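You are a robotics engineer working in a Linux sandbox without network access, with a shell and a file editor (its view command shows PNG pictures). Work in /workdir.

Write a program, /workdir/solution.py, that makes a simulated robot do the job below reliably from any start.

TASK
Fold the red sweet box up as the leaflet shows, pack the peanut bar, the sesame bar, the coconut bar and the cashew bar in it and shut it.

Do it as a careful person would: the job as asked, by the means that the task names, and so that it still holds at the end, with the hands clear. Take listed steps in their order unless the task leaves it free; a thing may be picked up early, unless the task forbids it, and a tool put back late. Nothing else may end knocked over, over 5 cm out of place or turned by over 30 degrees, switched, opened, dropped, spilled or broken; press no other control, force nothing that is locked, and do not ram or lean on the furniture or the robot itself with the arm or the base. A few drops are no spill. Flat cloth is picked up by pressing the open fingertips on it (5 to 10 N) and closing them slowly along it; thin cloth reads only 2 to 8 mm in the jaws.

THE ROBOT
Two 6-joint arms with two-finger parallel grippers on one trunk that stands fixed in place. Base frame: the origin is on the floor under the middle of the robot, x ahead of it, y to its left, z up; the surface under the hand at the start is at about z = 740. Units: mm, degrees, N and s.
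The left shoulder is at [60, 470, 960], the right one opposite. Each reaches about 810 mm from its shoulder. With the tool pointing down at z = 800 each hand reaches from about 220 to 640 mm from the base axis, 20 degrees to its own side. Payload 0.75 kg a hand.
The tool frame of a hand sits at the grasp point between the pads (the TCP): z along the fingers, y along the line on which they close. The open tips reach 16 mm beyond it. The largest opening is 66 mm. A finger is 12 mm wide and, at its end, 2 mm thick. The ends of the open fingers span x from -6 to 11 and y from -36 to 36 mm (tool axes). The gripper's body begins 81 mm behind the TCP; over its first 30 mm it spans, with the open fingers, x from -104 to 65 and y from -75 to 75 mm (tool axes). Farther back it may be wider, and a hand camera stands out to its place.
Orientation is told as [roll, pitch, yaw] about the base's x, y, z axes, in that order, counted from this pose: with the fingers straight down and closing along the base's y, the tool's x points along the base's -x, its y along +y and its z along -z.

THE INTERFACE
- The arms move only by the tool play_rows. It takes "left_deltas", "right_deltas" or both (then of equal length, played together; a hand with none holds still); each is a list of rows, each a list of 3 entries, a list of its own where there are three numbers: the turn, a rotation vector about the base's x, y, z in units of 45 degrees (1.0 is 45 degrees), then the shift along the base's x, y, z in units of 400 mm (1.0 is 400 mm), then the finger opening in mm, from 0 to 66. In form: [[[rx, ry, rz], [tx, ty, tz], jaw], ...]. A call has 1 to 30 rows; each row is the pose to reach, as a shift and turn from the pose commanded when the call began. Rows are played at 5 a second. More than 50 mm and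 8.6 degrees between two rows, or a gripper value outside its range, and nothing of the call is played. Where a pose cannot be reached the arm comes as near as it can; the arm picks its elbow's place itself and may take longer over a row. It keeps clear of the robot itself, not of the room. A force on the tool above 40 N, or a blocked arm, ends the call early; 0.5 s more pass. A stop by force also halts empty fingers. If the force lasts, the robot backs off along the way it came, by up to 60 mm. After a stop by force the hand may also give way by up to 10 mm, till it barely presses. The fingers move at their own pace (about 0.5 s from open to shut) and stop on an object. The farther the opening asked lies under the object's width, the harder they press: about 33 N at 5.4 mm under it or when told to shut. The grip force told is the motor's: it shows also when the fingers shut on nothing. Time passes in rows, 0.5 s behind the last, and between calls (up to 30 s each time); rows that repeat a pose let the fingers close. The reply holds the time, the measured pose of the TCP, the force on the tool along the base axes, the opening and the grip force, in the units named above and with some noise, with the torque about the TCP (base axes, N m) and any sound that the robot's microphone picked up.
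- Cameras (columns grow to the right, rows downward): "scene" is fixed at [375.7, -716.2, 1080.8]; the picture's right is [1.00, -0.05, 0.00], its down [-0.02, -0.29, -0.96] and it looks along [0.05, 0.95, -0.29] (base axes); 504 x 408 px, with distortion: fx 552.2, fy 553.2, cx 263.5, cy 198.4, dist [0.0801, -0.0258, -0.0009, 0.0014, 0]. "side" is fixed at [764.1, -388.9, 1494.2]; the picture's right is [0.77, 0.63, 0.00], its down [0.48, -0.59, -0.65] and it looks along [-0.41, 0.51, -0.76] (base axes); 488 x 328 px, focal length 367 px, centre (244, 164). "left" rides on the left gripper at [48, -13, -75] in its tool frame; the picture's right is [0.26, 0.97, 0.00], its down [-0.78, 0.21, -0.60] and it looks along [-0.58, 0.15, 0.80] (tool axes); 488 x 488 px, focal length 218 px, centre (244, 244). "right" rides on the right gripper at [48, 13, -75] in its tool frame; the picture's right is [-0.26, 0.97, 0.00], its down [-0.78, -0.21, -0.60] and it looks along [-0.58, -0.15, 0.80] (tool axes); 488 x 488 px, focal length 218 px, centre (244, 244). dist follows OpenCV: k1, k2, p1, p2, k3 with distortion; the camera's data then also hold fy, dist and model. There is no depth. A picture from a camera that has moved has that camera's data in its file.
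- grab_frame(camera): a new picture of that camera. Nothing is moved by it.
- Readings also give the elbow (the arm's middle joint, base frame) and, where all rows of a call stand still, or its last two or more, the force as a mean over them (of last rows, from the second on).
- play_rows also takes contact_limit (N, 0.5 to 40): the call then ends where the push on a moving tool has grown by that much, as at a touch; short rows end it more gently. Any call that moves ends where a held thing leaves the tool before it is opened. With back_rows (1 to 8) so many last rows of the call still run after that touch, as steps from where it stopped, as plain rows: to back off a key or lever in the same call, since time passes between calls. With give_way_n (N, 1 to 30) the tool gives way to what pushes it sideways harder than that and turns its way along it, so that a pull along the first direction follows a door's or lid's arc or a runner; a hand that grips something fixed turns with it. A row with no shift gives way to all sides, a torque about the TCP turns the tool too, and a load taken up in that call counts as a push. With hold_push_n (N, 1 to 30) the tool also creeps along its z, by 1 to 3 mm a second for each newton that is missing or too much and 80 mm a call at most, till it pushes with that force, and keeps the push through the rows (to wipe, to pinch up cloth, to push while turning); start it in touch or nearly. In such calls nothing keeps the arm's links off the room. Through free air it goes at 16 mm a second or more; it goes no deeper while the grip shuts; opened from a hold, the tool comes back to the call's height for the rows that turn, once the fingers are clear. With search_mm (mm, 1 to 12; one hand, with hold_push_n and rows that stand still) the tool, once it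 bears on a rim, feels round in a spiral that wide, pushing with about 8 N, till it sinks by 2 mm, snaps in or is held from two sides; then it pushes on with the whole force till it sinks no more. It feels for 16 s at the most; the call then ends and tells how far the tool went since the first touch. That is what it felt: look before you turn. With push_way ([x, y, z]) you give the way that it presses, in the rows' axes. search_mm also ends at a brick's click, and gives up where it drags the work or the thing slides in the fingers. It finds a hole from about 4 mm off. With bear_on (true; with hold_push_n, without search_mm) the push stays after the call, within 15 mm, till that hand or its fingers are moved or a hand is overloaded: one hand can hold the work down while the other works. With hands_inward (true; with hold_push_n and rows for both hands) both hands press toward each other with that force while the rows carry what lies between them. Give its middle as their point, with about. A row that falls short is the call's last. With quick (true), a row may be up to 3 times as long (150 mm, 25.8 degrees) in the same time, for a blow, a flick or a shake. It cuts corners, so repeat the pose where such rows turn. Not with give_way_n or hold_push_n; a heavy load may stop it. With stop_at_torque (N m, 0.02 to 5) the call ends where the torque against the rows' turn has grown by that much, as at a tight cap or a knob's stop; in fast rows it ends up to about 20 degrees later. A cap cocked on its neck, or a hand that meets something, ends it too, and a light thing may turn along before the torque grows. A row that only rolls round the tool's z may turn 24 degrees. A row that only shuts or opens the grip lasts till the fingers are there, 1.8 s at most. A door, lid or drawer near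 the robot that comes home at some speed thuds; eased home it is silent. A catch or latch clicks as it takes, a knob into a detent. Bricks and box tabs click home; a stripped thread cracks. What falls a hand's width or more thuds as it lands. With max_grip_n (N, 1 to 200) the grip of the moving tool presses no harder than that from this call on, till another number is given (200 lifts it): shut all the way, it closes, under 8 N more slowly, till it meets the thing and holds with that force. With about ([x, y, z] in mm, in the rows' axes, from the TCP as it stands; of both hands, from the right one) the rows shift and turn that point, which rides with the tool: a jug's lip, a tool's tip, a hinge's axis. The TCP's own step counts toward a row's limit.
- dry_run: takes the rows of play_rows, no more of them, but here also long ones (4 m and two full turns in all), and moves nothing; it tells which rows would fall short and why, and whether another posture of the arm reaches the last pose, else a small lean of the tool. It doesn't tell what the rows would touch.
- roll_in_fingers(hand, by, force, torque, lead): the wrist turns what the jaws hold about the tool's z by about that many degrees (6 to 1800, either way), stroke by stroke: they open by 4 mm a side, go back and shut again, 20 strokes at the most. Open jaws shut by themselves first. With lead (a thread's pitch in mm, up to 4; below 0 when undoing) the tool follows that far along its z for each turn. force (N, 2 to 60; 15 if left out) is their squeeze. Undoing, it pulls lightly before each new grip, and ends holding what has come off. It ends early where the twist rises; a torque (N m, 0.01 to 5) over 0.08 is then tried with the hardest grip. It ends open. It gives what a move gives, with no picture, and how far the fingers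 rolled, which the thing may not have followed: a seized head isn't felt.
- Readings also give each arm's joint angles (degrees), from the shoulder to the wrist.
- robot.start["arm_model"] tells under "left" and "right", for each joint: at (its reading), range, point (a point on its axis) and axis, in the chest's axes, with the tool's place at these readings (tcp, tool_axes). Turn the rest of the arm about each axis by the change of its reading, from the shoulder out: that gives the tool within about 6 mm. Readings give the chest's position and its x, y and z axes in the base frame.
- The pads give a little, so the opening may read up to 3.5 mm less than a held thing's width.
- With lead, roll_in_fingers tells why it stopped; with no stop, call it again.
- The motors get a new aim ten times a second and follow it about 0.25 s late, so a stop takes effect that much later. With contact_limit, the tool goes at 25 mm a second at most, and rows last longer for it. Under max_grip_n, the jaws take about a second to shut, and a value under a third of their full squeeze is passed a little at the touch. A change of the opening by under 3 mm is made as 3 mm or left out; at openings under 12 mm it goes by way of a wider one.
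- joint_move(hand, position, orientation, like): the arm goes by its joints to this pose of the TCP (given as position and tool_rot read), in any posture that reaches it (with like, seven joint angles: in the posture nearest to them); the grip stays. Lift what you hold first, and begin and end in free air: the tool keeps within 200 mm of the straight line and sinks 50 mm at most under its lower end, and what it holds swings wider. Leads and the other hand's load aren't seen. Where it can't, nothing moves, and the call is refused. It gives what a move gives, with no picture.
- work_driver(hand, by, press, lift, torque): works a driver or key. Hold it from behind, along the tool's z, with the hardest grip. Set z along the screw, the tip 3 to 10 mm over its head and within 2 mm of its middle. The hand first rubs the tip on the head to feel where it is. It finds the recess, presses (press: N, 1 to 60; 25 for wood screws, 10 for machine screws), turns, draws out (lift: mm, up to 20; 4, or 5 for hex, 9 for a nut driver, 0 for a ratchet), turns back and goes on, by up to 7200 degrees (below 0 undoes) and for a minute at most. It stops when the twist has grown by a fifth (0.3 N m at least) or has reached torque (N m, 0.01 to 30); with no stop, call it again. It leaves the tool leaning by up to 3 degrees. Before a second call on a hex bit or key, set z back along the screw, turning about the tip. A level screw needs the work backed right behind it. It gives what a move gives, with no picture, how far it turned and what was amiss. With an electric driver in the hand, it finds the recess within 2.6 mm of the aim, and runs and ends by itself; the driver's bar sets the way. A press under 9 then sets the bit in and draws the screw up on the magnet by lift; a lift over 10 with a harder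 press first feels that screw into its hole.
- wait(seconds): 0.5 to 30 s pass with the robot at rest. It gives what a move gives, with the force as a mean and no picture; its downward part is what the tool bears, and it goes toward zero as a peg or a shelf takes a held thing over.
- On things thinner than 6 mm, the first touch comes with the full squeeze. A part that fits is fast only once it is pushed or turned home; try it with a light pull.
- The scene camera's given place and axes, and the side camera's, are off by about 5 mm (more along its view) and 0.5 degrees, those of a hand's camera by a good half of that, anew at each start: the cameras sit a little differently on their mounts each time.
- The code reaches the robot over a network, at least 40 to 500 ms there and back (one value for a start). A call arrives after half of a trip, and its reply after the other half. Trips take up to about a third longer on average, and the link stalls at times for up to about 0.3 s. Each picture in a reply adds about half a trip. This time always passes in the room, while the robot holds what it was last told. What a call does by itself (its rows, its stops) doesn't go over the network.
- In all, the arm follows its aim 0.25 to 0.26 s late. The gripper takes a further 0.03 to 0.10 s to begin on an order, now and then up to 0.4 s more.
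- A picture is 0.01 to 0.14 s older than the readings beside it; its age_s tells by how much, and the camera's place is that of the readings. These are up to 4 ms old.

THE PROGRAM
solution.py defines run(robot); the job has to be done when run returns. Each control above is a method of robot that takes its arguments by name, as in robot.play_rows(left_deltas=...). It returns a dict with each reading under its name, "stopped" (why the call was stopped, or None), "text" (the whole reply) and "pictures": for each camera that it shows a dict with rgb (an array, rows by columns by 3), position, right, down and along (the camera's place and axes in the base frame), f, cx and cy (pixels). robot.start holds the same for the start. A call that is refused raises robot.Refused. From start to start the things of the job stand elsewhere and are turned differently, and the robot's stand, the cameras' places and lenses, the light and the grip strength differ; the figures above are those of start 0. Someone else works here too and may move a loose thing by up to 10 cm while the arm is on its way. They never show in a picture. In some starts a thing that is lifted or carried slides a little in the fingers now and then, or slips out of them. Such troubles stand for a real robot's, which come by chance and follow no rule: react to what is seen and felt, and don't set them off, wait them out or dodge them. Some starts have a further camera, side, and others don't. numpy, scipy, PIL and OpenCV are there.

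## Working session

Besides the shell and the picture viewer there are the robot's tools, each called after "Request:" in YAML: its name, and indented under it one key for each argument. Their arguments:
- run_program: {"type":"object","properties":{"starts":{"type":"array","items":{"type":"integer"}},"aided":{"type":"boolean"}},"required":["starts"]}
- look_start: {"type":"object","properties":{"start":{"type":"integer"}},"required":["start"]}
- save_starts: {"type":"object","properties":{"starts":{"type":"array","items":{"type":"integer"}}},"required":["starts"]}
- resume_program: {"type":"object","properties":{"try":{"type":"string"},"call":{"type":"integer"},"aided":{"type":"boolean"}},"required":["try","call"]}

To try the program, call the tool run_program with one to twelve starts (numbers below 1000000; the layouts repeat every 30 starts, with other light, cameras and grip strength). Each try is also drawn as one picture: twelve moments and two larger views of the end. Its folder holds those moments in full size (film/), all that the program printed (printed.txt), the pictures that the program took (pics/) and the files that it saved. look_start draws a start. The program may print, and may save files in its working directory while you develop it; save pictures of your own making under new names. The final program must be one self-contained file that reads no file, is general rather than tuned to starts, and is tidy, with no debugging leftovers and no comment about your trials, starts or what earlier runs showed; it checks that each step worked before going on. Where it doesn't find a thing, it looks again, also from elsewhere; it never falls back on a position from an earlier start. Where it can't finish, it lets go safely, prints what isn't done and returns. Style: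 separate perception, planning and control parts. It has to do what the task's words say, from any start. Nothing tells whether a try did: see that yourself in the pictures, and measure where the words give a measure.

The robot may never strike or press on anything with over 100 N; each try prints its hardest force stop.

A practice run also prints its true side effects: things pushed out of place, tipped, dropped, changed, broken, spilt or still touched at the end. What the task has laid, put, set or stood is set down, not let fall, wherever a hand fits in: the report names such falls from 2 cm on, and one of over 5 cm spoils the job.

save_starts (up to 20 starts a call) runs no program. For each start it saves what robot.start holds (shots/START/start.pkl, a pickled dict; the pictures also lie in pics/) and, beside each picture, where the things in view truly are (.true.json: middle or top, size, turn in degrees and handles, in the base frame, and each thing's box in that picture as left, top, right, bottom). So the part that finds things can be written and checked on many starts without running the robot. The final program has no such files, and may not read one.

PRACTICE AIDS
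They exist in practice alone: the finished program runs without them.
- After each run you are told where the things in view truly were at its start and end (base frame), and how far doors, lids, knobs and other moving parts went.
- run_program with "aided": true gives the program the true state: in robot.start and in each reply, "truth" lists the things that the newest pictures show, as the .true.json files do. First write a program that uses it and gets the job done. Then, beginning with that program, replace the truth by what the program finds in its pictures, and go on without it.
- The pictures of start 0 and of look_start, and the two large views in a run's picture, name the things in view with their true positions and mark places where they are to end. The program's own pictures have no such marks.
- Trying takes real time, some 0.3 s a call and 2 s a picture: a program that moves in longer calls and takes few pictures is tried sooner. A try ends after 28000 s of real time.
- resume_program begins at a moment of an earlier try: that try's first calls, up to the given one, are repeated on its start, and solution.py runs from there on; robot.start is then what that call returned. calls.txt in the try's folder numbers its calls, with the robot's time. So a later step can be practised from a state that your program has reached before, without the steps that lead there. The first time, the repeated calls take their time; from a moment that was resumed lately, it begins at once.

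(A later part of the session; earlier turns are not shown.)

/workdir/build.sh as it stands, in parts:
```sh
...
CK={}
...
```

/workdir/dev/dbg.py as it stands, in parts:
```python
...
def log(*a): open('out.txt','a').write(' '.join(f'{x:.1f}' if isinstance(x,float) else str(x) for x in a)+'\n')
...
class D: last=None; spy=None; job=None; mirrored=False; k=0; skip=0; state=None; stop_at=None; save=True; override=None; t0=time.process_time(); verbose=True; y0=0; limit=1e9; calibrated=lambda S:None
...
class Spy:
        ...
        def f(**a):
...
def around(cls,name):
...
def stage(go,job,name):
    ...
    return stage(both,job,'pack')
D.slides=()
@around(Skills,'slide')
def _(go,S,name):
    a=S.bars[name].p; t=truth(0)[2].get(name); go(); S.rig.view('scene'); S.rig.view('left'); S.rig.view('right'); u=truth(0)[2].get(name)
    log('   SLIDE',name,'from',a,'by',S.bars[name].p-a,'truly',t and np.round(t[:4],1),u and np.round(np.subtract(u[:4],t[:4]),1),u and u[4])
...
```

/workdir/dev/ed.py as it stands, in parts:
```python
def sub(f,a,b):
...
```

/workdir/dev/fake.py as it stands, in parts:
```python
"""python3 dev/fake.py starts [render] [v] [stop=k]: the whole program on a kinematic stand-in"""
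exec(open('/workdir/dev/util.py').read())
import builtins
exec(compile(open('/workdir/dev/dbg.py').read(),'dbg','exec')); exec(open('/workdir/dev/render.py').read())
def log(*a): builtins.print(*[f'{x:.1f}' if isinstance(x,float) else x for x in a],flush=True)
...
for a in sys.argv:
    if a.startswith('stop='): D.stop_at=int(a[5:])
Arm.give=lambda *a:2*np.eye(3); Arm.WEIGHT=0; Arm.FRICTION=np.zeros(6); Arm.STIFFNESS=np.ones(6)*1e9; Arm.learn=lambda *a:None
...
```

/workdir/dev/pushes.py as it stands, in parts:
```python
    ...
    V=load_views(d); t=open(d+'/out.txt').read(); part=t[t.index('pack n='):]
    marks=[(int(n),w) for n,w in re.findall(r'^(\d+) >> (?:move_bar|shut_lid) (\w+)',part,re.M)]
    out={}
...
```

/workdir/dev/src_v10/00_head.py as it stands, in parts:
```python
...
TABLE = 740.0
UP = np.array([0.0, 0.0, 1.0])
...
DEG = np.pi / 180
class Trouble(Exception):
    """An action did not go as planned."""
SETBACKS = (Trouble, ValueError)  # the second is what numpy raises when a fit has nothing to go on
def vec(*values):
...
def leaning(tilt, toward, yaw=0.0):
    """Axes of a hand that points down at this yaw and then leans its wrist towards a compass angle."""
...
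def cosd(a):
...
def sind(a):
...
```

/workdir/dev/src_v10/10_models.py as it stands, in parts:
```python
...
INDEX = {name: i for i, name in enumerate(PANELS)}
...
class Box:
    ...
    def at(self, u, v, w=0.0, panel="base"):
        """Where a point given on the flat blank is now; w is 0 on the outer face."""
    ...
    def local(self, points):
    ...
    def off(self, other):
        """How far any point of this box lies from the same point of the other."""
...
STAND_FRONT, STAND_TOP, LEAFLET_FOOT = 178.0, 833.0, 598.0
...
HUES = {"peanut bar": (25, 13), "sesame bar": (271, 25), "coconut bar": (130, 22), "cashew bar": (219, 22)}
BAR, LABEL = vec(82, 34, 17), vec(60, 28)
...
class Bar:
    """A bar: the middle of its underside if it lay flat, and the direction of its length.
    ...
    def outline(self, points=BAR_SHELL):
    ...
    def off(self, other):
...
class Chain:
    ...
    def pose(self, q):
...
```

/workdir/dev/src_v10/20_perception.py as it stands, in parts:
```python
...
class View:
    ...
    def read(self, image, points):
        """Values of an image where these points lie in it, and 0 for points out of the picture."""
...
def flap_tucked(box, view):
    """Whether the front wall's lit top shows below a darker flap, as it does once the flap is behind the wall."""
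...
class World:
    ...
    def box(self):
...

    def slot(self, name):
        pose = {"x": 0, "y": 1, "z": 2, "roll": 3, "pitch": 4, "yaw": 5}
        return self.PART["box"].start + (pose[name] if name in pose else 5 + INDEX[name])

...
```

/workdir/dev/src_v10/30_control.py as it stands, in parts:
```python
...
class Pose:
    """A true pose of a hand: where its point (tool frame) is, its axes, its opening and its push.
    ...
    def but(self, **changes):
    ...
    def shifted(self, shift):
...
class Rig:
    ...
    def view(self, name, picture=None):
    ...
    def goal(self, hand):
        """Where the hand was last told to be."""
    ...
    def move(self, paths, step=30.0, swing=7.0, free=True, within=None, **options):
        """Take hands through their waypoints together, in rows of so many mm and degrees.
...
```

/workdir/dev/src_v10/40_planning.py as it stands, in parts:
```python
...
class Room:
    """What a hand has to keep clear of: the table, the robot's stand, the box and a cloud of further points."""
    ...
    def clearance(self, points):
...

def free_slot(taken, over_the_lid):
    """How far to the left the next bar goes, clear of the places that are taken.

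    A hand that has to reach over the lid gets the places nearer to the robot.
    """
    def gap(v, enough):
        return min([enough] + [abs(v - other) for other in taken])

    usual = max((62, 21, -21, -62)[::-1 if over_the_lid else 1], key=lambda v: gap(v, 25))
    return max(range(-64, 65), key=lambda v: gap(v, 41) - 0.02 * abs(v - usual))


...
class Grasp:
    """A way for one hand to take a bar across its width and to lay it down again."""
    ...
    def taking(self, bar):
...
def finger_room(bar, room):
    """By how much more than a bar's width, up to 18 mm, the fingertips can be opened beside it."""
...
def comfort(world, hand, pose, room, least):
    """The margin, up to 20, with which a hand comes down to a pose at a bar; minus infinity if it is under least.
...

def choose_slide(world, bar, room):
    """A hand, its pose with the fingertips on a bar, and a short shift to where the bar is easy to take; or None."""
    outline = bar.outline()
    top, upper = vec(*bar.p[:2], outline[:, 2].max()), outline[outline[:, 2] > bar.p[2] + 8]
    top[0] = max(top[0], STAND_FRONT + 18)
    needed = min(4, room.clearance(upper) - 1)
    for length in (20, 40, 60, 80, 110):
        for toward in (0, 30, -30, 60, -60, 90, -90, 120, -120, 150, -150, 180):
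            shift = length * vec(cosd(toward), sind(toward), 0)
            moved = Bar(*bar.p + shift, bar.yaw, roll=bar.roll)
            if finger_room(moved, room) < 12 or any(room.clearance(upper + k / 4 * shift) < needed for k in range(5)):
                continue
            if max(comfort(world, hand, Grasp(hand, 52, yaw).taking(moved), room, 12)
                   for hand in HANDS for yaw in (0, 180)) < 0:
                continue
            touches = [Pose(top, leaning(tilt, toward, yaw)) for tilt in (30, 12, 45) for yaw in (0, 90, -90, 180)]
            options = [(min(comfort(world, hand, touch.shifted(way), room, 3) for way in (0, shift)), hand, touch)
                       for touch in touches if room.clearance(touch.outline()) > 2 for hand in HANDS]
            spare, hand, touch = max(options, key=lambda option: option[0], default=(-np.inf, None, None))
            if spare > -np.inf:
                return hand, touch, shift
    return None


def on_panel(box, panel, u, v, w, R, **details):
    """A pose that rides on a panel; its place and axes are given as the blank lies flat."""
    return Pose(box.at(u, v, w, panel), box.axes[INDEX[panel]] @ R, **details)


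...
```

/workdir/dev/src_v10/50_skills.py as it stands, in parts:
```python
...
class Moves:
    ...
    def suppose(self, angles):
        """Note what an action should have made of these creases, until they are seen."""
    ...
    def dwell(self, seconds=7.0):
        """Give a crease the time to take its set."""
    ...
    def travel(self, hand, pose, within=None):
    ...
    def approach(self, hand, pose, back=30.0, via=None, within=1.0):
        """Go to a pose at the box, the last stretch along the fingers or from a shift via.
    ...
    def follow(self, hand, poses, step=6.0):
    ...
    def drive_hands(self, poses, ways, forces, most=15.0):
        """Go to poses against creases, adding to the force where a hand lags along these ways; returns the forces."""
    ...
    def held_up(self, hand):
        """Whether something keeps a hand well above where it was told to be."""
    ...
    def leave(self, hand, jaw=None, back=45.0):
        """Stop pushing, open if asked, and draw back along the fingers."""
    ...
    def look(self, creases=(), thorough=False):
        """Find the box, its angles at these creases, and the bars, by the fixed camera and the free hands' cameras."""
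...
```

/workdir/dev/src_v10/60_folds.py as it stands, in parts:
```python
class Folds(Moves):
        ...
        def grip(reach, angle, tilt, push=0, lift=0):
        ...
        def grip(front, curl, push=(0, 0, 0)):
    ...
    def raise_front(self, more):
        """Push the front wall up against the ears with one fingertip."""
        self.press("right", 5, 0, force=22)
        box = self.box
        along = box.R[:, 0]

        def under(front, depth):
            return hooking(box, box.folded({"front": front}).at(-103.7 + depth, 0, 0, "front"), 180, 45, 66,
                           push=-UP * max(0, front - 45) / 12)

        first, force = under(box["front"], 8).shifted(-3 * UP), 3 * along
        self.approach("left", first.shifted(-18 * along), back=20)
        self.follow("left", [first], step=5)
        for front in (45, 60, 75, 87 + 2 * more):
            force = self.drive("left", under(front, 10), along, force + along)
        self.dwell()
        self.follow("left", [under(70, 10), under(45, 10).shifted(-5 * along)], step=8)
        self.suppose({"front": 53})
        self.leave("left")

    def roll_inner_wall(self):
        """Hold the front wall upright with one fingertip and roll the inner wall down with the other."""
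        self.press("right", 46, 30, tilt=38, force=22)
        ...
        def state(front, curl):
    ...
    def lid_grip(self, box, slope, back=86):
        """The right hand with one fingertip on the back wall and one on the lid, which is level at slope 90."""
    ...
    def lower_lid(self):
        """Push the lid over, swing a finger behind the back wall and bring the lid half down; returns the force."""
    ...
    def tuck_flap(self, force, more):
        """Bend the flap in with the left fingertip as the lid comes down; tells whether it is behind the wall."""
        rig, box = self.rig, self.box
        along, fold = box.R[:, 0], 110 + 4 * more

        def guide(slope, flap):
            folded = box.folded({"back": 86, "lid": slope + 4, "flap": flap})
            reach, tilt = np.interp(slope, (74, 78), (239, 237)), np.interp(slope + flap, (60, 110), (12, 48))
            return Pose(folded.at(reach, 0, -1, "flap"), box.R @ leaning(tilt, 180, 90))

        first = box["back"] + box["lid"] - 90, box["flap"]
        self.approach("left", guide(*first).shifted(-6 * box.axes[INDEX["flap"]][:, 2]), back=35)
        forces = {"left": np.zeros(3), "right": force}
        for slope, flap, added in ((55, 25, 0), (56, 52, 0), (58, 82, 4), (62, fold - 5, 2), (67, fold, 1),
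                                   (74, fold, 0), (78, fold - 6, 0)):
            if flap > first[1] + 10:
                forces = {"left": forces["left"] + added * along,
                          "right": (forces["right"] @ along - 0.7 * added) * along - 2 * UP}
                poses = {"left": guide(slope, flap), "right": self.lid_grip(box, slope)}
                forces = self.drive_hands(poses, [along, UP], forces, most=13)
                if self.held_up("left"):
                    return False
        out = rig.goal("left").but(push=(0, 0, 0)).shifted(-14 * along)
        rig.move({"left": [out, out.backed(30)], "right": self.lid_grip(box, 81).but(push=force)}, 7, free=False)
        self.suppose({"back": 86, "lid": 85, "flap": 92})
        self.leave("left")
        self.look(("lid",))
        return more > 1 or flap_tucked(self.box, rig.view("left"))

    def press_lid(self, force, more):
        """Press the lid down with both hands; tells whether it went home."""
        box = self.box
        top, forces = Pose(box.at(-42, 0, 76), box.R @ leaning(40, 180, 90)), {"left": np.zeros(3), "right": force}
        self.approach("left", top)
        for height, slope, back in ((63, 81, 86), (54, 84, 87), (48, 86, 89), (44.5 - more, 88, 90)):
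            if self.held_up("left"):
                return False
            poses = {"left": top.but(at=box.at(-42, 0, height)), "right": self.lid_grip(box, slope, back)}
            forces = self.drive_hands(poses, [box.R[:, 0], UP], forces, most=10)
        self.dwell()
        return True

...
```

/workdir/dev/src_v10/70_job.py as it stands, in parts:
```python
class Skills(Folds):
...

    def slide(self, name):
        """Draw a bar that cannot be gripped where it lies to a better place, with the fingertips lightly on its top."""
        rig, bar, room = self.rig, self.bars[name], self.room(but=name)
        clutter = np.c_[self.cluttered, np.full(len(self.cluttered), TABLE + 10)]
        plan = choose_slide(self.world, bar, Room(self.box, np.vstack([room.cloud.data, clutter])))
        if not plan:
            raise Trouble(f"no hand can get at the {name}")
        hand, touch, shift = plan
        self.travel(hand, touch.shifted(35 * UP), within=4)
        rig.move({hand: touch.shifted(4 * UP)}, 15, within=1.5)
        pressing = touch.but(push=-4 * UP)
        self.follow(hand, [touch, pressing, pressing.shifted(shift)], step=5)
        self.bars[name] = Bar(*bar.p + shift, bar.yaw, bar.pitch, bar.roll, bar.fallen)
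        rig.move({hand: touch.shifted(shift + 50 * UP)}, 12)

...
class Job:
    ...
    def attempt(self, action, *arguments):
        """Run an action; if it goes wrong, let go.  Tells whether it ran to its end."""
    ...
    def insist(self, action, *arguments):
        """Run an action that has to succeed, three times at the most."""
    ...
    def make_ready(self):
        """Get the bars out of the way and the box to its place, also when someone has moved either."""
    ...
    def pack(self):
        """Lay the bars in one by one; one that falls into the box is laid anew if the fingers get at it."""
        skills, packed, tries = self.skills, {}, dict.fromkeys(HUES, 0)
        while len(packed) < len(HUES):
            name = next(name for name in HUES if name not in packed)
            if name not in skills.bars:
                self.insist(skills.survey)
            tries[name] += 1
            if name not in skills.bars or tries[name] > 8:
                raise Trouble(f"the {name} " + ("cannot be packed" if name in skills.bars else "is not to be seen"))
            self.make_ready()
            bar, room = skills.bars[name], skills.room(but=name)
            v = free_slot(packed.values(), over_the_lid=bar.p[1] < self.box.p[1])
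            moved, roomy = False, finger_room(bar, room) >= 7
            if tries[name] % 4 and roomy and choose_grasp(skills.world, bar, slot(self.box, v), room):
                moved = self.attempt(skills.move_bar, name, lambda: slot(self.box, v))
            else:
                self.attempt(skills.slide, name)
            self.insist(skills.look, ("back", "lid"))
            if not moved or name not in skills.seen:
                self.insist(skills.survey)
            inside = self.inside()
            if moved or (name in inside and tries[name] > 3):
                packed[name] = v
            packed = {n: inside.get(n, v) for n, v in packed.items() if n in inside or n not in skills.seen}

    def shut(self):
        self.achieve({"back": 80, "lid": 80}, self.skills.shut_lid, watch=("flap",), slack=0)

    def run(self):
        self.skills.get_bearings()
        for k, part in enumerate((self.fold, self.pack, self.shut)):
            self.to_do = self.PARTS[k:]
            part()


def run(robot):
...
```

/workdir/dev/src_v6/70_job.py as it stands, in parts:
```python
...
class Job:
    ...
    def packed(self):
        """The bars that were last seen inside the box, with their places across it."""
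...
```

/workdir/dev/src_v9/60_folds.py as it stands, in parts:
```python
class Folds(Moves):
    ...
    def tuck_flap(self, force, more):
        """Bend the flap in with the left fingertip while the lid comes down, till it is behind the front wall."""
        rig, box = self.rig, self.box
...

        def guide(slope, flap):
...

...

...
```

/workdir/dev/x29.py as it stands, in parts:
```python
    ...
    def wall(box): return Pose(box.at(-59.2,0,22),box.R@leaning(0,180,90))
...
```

```bash
cd /workdir && python3 - <<'P'
import sys; sys.path.insert(0,'dev')
from ed import sub
s=open('src/40_planning.py').read()
a=s.index('def free_slot('); b=s.index('def slot(')
s=s[:a]+'''def free_slot(taken, at_the_front):
    """How far to the left the next bar goes; at_the_front tells where this bar and the later ones lie.

    The fingers push a neighbour aside, so the row is filled from one end, and begins further in than it ends.
    Its far end is kept for a hand that does not have to reach over the lid.
    """
    def gap(v, enough):
        return min([enough] + [abs(v - other) for other in taken])

    from_afar = taken[0] > 0 if taken else at_the_front[0]
    row = [v if from_afar else -v for v in (60, 19, -22, -63)]
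    if at_the_front[0] and not any(at_the_front[1:]):
        row.sort(reverse=True)
    usual = max(row, key=lambda v: gap(v, 25))
    return max(range(-64, 65), key=lambda v: gap(v, 39) - 0.02 * abs(v - usual))


'''+s[b:]
a=s.index('def choose_slide('); b=s.index('def on_panel(')
s=s[:a]+'''def choose_touch(world, bar, shift, room):
    """A hand and its pose with the fingertips on a bar, from where it can draw the bar by this shift; or None."""
    top = vec(max(bar.p[0], STAND_FRONT + 18), bar.p[1], bar.outline()[:, 2].max())
    toward = np.arctan2(shift[1], shift[0]) / DEG
    touches = [Pose(top, leaning(tilt, toward, yaw)) for tilt in (30, 12, 45) for yaw in (0, 90, -90, 180)]
    options = [(min(comfort(world, hand, touch.shifted(way), room, 3) for way in (0, shift)), hand, touch)
               for touch in touches if room.clearance(touch.outline()) > 2 for hand in HANDS]
    spare, hand, touch = max(options, key=lambda option: option[0], default=(-np.inf, None, None))
    return (hand, touch) if spare > -np.inf else None


def freeing_shifts(world, bar, room):
    """Shifts, the shortest first, that take a bar by a free way to where it is easy to grip."""
    upper = bar.outline()[bar.outline()[:, 2] > bar.p[2] + 8]
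    needed = min(4, room.clearance(upper) - 1)
    for length in (20, 40, 60, 80, 110):
        for toward in (0, 30, -30, 60, -60, 90, -90, 120, -120, 150, -150, 180):
            shift = length * vec(cosd(toward), sind(toward), 0)
            moved = Bar(*bar.p + shift, bar.yaw, roll=bar.roll)
            if (finger_room(moved, room) >= 12
                    and all(room.clearance(upper + k / 4 * shift) >= needed for k in range(5))
                    and any(comfort(world, hand, Grasp(hand, 52, yaw).taking(moved), room, 12) >= 0
                            for hand in HANDS for yaw in (0, 180))):
                yield shift


'''+s[b:]
open('src/40_planning.py','w').write(s)

s=open('src/70_job.py').read()
a=s.index('    def slide(self'); b=s.index('        self.travel(hand, touch.shifted(35')
s=s[:a]+'''    def slide(self, name, by=None):
        """Draw a bar along with the fingertips lightly on its top: by a shift, or else to where it can be gripped."""
        rig, bar, room = self.rig, self.bars[name], self.room(but=name)
        clutter = np.c_[self.cluttered, np.full(len(self.cluttered), TABLE + 10)]
        room = Room(self.box, np.vstack([room.cloud.data, clutter]))
        for shift in freeing_shifts(self.world, bar, room) if by is None else [by]:
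            plan = choose_touch(self.world, bar, shift, room)
            if plan:
                break
        else:
            raise Trouble(f"no hand can get at the {name}")
        hand, touch = plan
'''+s[b:]
a=s.index('    def shut(self'); b=s.index('    def run(self')
s=s[:a]+'''    def clear_sides(self):
        """Draw in the bars that lie so near a side that the lid's wing would come down on them."""
        skills = self.skills
        for name in list(HUES) * 2:
            across = self.box.local(skills.bars[name].outline())[:, 1]
            beyond = np.abs(across).max() - BAR_LIMIT
            if name in skills.seen and beyond > 0:
                self.attempt(skills.slide, name, -np.sign(across.mean()) * (beyond + 9) * self.box.R[:, 1])
                self.insist(skills.look, ("back", "lid"))

    def shut(self):
        """Shut the lid, until it is both felt to go home and seen to stay there."""
        skills = self.skills
        for more in (0, 1, 1, 2, 2):
            ajar = self.box["slope"] > 74
            if not ajar:
                self.make_ready()
                self.clear_sides()
            home = self.attempt(skills.press_lid if ajar else skills.shut_lid, more)
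            for thorough in (False, True):
                self.insist(skills.look, ("back", "lid", "flap"), thorough)
                if home and self.box["slope"] > 79:
                    return
        raise Trouble("the lid does not stay shut")

'''+s[b:]
open('src/70_job.py','w').write(s)
sub('src/70_job.py','''            v = free_slot(packed.values(), over_the_lid=bar.p[1] < self.box.p[1])
''','''            waiting = [skills.bars[n] for n in HUES if n in skills.bars and n not in packed]
            v = free_slot(list(packed.values()), [other.p[1] > self.box.p[1] for other in waiting])
''')
P
grep -n '"curl"' src/10_models.py src/20_perception.py; grep -n "def __getitem__" -A6 src/10_models.py; sed -n 1,30p src/10_models.py | cut -c1-130; grep -n "^BAR\b\|^BAR =\|^LABEL\|^HUES" src/*.py
```

```text
src/10_models.py:94:        """A crease's angle; "curl" is that from the front wall to the inner wall, 180 when it is doubled."""
src/10_models.py:95:        return self["top"] + self["inner"] if name == "curl" else self.state[5 + INDEX[name]]
93:    def __getitem__(self, name):
94-        """A crease's angle; "curl" is that from the front wall to the inner wall, 180 when it is doubled."""
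95-        return self["top"] + self["inner"] if name == "curl" else self.state[5 + INDEX[name]]
96-
97-    def folded(self, angles):
98-        state = self.state.copy()
99-        for name, angle in angles.items():
# ======================================================================== models

CARD = 3.0


def blank_panels():
    """name -> (parent, point on the crease, crease axis, outline), all as the blank lies flat."""
    def strip(u0, u1, v0, v1=None):
        return [(u0, -v0), (u1, -(v1 or v0)), (u1, v1 or v0), (u0, v0)]

    panels = {
        "base": (None, (0, 0), (1, 0), strip(-62.6, 62.6, 101.5)),
        "front": ("base", (-62.6, 0), (0, 1), strip(-103.7, -62.6, 101.5)),
        "top": ("front", (-103.7, 0), (0, 1), strip(-110.4, -103.7, 98.8)),
        "inner": ("top", (-110.4, 0), (0, 1), strip(-148.5, -110.4, 96, 98.8)),
        "back": ("base", (62.6, 0), (0, -1), strip(62.6, 103.4, 101.5)),
        "lid": ("back", (103.4, 0), (0, -1), strip(103.4, 218.9, 97.1)),
        "flap": ("lid", (218.9, 0), (0, -1), strip(218.9, 251.2, 93, 81)),
    }
    for hand, s in SIGN.items():
        def mirrored(*points):
            return [(u, s * v) for u, v in points][::s]

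        panels[hand + " side"] = ("base", (0, s * 101.5), (s, 0), mirrored(
            (-59.2, 101.5), (59.2, 101.5), (59.2, 142.7), (-59.2, 142.7)))
        panels[hand + " front ear"] = (hand + " side", (-59.2, 0), (0, 1), mirrored(
            (-112.4, 104), (-59.2, 104), (-59.2, 141.2), (-92, 141.2), (-112.4, 131)))
        panels[hand + " back ear"] = (hand + " side", (59.2, 0), (0, -1), mirrored(
            (59.2, 104), (107.6, 104), (107.6, 131), (88, 141.2), (59.2, 141.2)))
        panels[hand + " wing"] = ("lid", (0, s * 97.1), (s, 0), mirrored(
src/10_models.py:176:HUES = {"peanut bar": (25, 13), "sesame bar": (271, 25), "coconut bar": (130, 22), "cashew bar": (219, 22)}
src/10_models.py:177:BAR, LABEL = vec(82, 34, 17), vec(60, 28)
```

```bash
cd /workdir && python3 - <<'P'
import sys; sys.path.insert(0,'dev')
from ed import sub
sub('src/10_models.py','''        """A crease's angle; "curl" is that from the front wall to the inner wall, 180 when it is doubled."""
        return self["top"] + self["inner"] if name == "curl" else self.state[5 + INDEX[name]]
''','''        """A crease's angle, the front wall's "curl" (180 when doubled), or the lid's "slope" (90 when level)."""
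        if name == "curl":
            return self["top"] + self["inner"]
        if name == "slope":
            return self["back"] + self["lid"] - 90
        return self.state[5 + INDEX[name]]
''')
sub('src/10_models.py','''BAR, LABEL = vec(82, 34, 17), vec(60, 28)
''','''BAR, LABEL = vec(82, 34, 17), vec(60, 28)
BAR_LIMIT = 89.0  # how far from the box's middle a bar may reach without lying under a wing of the lid
''')
s=open('src/60_folds.py').read()
i=s.index('    def press_lid(self')
s=s[:i]+'''    def press_lid(self, more, force=(0, 0, 0)):
        """Press the lid home, with the right hand too if that holds it, and take the hands off."""
        rig, box = self.rig, self.box
        hands = HANDS if "right" in rig.holds else HANDS[:1]
        top = Pose(box.at(-42, 0, 76), box.R @ leaning(40, 180, 90))
        forces = {"left": np.zeros(3), "right": vec(*force)}
        self.approach("left", top)
        for stages in (((63, 81, 86),), ((54, 84, 87), (48, 86, 89), (44.5 - more, 88, 90))):
            for height, slope, back in stages:
                poses = top.but(at=box.at(-42, 0, height)), self.lid_grip(box, slope, back)
                forces = self.drive_hands(dict(zip(hands, poses)), [box.R[:, 0], UP], forces, most=10)
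            if self.held_up("left"):
                raise Trouble("the lid does not go down")
        self.dwell()
        self.suppose({"back": 89, "lid": 92, "flap": 88})
        if "right" in hands:
            self.leave("right", jaw=min(66, rig.goal("right").jaw + 6), back=25)
            rig.move({"right": rig.goal("right").shifted(80 * box.R[:, 0] + 50 * UP)})
        self.leave("left", back=70)

    def reopen_lid(self):
        """Take the left hand out of the lid's way and let the lid rise under the right hand."""
        self.suppose({"back": 52, "lid": 48, "flap": 62})
        if self.box.local(self.rig.pose("left").at)[0] > -100:
            self.leave("left", back=70)
        self.follow("right", [self.lid_grip(self.box, slope) for slope in (70, 55)])
        self.leave("right", jaw=66, back=100)

    def shut_lid(self, more):
        """Lower the lid, tuck the flap in and press the lid home; if that fails, let the lid rise again."""
        force = self.lower_lid()
        try:
            self.look(("lid", "flap"))
            self.tuck_flap(force, more)
            self.look(("lid",))
            if more < 2 and not flap_tucked(self.box, self.rig.view("left")):
                raise Trouble("the flap is not behind the front wall")
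            self.press_lid(more, force)
        except SETBACKS:
            self.reopen_lid()
            raise


'''
open('src/60_folds.py','w').write(s)
sub('src/60_folds.py','''        self.leave("left")
        self.look(("lid",))
        return more > 1 or flap_tucked(self.box, rig.view("left"))
''','''        self.leave("left")
''')
sub('src/60_folds.py','''                    return False
        out''','''                    raise Trouble("the flap is caught on the front wall")
        out''')
sub('src/60_folds.py','''as the lid comes down; tells whether it is behind the wall."""''','''while the lid comes down, till it is behind the front wall."""''')
sub('src/60_folds.py','''        first = box["back"] + box["lid"] - 90, box["flap"]
        self.approach("left", guide(*first).shifted(''','''        self.approach("left", guide(box["slope"], box["flap"]).shifted(''')
sub('src/60_folds.py','''            if flap > first[1] + 10:''','''            if flap > box["flap"] + 10:''')
sub('dev/dbg.py','''def _(go,S,name):
    a=S.bars[name].p; t=''','''def _(go,S,name,by=None):
    a=S.bars[name].p; t=''')
sub('dev/dbg.py','''D.slides=()
''','''D.slides=()
@around(Job,'shut')
def _(go,job): return stage(go,job,'shut')
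''')
sub('dev/fake.py','''def _(go,S,name):''','''def _(go,S,name,by=None):''')
sub('dev/fake.py','''    if a.startswith('stop=')''','''    if a.startswith('limit='): BAR_LIMIT=float(a[6:])
    if a.startswith('stop=')''')
P
awk 'length>120{print FILENAME": "FNR": "length}' src/*.py; ./build.sh clean && ./fk.sh 5,2,1086 10,17,1003 limit=78 | grep -v "'bar')"; grep -h "laid.*in box \[ *1\.\|slid" tmp/f1.txt | cut -c1-120; grep -h "PRINT" tmp/f1.txt tmp/f2.txt
```

```text
5 p 3 drags 1 carry 2 ['END n=637 t=1364 cpu=25'] [] 
2 p 2 drags 1 carry 2 ['END n=619 t=1340 cpu=23'] [] 
1086 p 2 drags 1 carry 2 ['END n=617 t=1341 cpu=23'] [] 
10 p 1 drags 3 carry 2 ['END n=639 t=1372 cpu=23'] [] 
17 p 3 drags 1 carry 2 ['END n=637 t=1364 cpu=24'] [] 
1003 p 3 drags 1 carry 2 ['END n=638 t=1369 cpu=24'] [] 
('lock_front', 'approach', 'left', 'hand') 6 starts; worst [(-2, '10'), (-2, '1003'), (-2, '1086')]
('lock_front', 'leave', 'left', 'hand') 6 starts; worst [(-13, '10'), (-13, '1003'), (-13, '1086')]
('move_bar', 'move_bar', 'right', 'leaflet') 1 starts; worst [(-16, '10')]
   laid peanut bar [280.6  18.9 743. ] 83 in box [ 1.6 60.   3. ] HIGH 202
   laid sesame bar [321.3  13.9 743. ] 83 in box [ 1.6 19.   3. ] HIGH 183
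   laid coconut bar [362.    8.9 743. ] -97 in box [  1.6 -22.    3. ] HIGH 64
   laid cashew bar [402.7   3.9 743. ] -97 in box [  1.6 -63.    3. ] HIGH 64
582 >> slide cashew bar [-10.9  -1.3  -0. ]
   ? call 584 ['slide']  right {'bar': -3}
   ? call 585 ['slide', 'follow']  right {'bar': -4}
   slid cashew bar [402.7  -3.9 743. ] [391.8  -5.2 743. ]
   laid peanut bar [399.7  -4.3 743. ] -83 in box [ 1.6 60.   3. ] HIGH 64
   laid sesame bar [359.   -9.3 743. ] 97 in box [ 1.6 19.   3. ] HIGH 64
   laid coconut bar [319.9 -14.1 740.9] 97 in box [  1.6 -20.4   0.9] HIGH 195
   laid cashew bar [277.7 -19.3 743. ] 97 in box [  1.6 -63.    3. ] HIGH 191
564 >> slide cashew bar [10.9  1.3  0. ]
   ? call 566 ['slide']  right {'bar': -2}
   ? call 567 ['slide', 'follow']  right {'bar': -5}
   slid cashew bar [277.7 -19.3 743. ] [288.6 -17.9 743. ]
   ? call 46 ['park', 'slide']  left {'bar': -2}
   ? call 47 ['slide', 'follow']  left {'bar': -5}
   slid cashew bar [561.7  92.2 740. ] [521.7 161.5 740. ]
   laid peanut bar [280.6  18.9 743. ] 83 in box [ 1.6 60.   3. ] HIGH 187
   laid sesame bar [321.3  13.9 743. ] 83 in box [ 1.6 19.   3. ] HIGH 171
   laid coconut bar [362.    8.9 743. ] -97 in box [  1.6 -22.    3. ] HIGH 64
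   laid cashew bar [402.7   3.9 743. ] 83 in box [  1.6 -63.    3. ] HIGH 64
562 >> slide cashew bar [-10.9  -1.3  -0. ]
   ? call 564 ['slide']  right {'bar': -3}
   ? call 565 ['slide', 'follow']  right {'bar': -4}
   slid cashew bar [402.7  -3.9 743. ] [391.8  -5.2 743. ]
PRINT The box is folded, packed and shut.
PRINT The box is folded, packed and shut.
PRINT The box is folded, packed and shut.
PRINT The box is folded, packed and shut.
PRINT The box is folded, packed and shut.
PRINT The box is folded, packed and shut.
```

```bash
cd /workdir && sed -i 's/(?:move_bar|shut_lid)/(?:move_bar|shut_lid|slide)/' dev/pushes.py && cat >> dev/dbg.py <<'P'
D.fail_press=0
@around(Moves,'held_up')
def _(go,S,hand):
    if D.fail_press and any(f.name=='press_lid' for f in traceback.extract_stack()): D.fail_press-=1; log('  FORCED held up'); return True
    return go()
P
./build.sh "D.override=0; D.verbose=2; D.limit=3600; BAR_LIMIT=80; D.fail_press=1"
```

```text
(no output)
```

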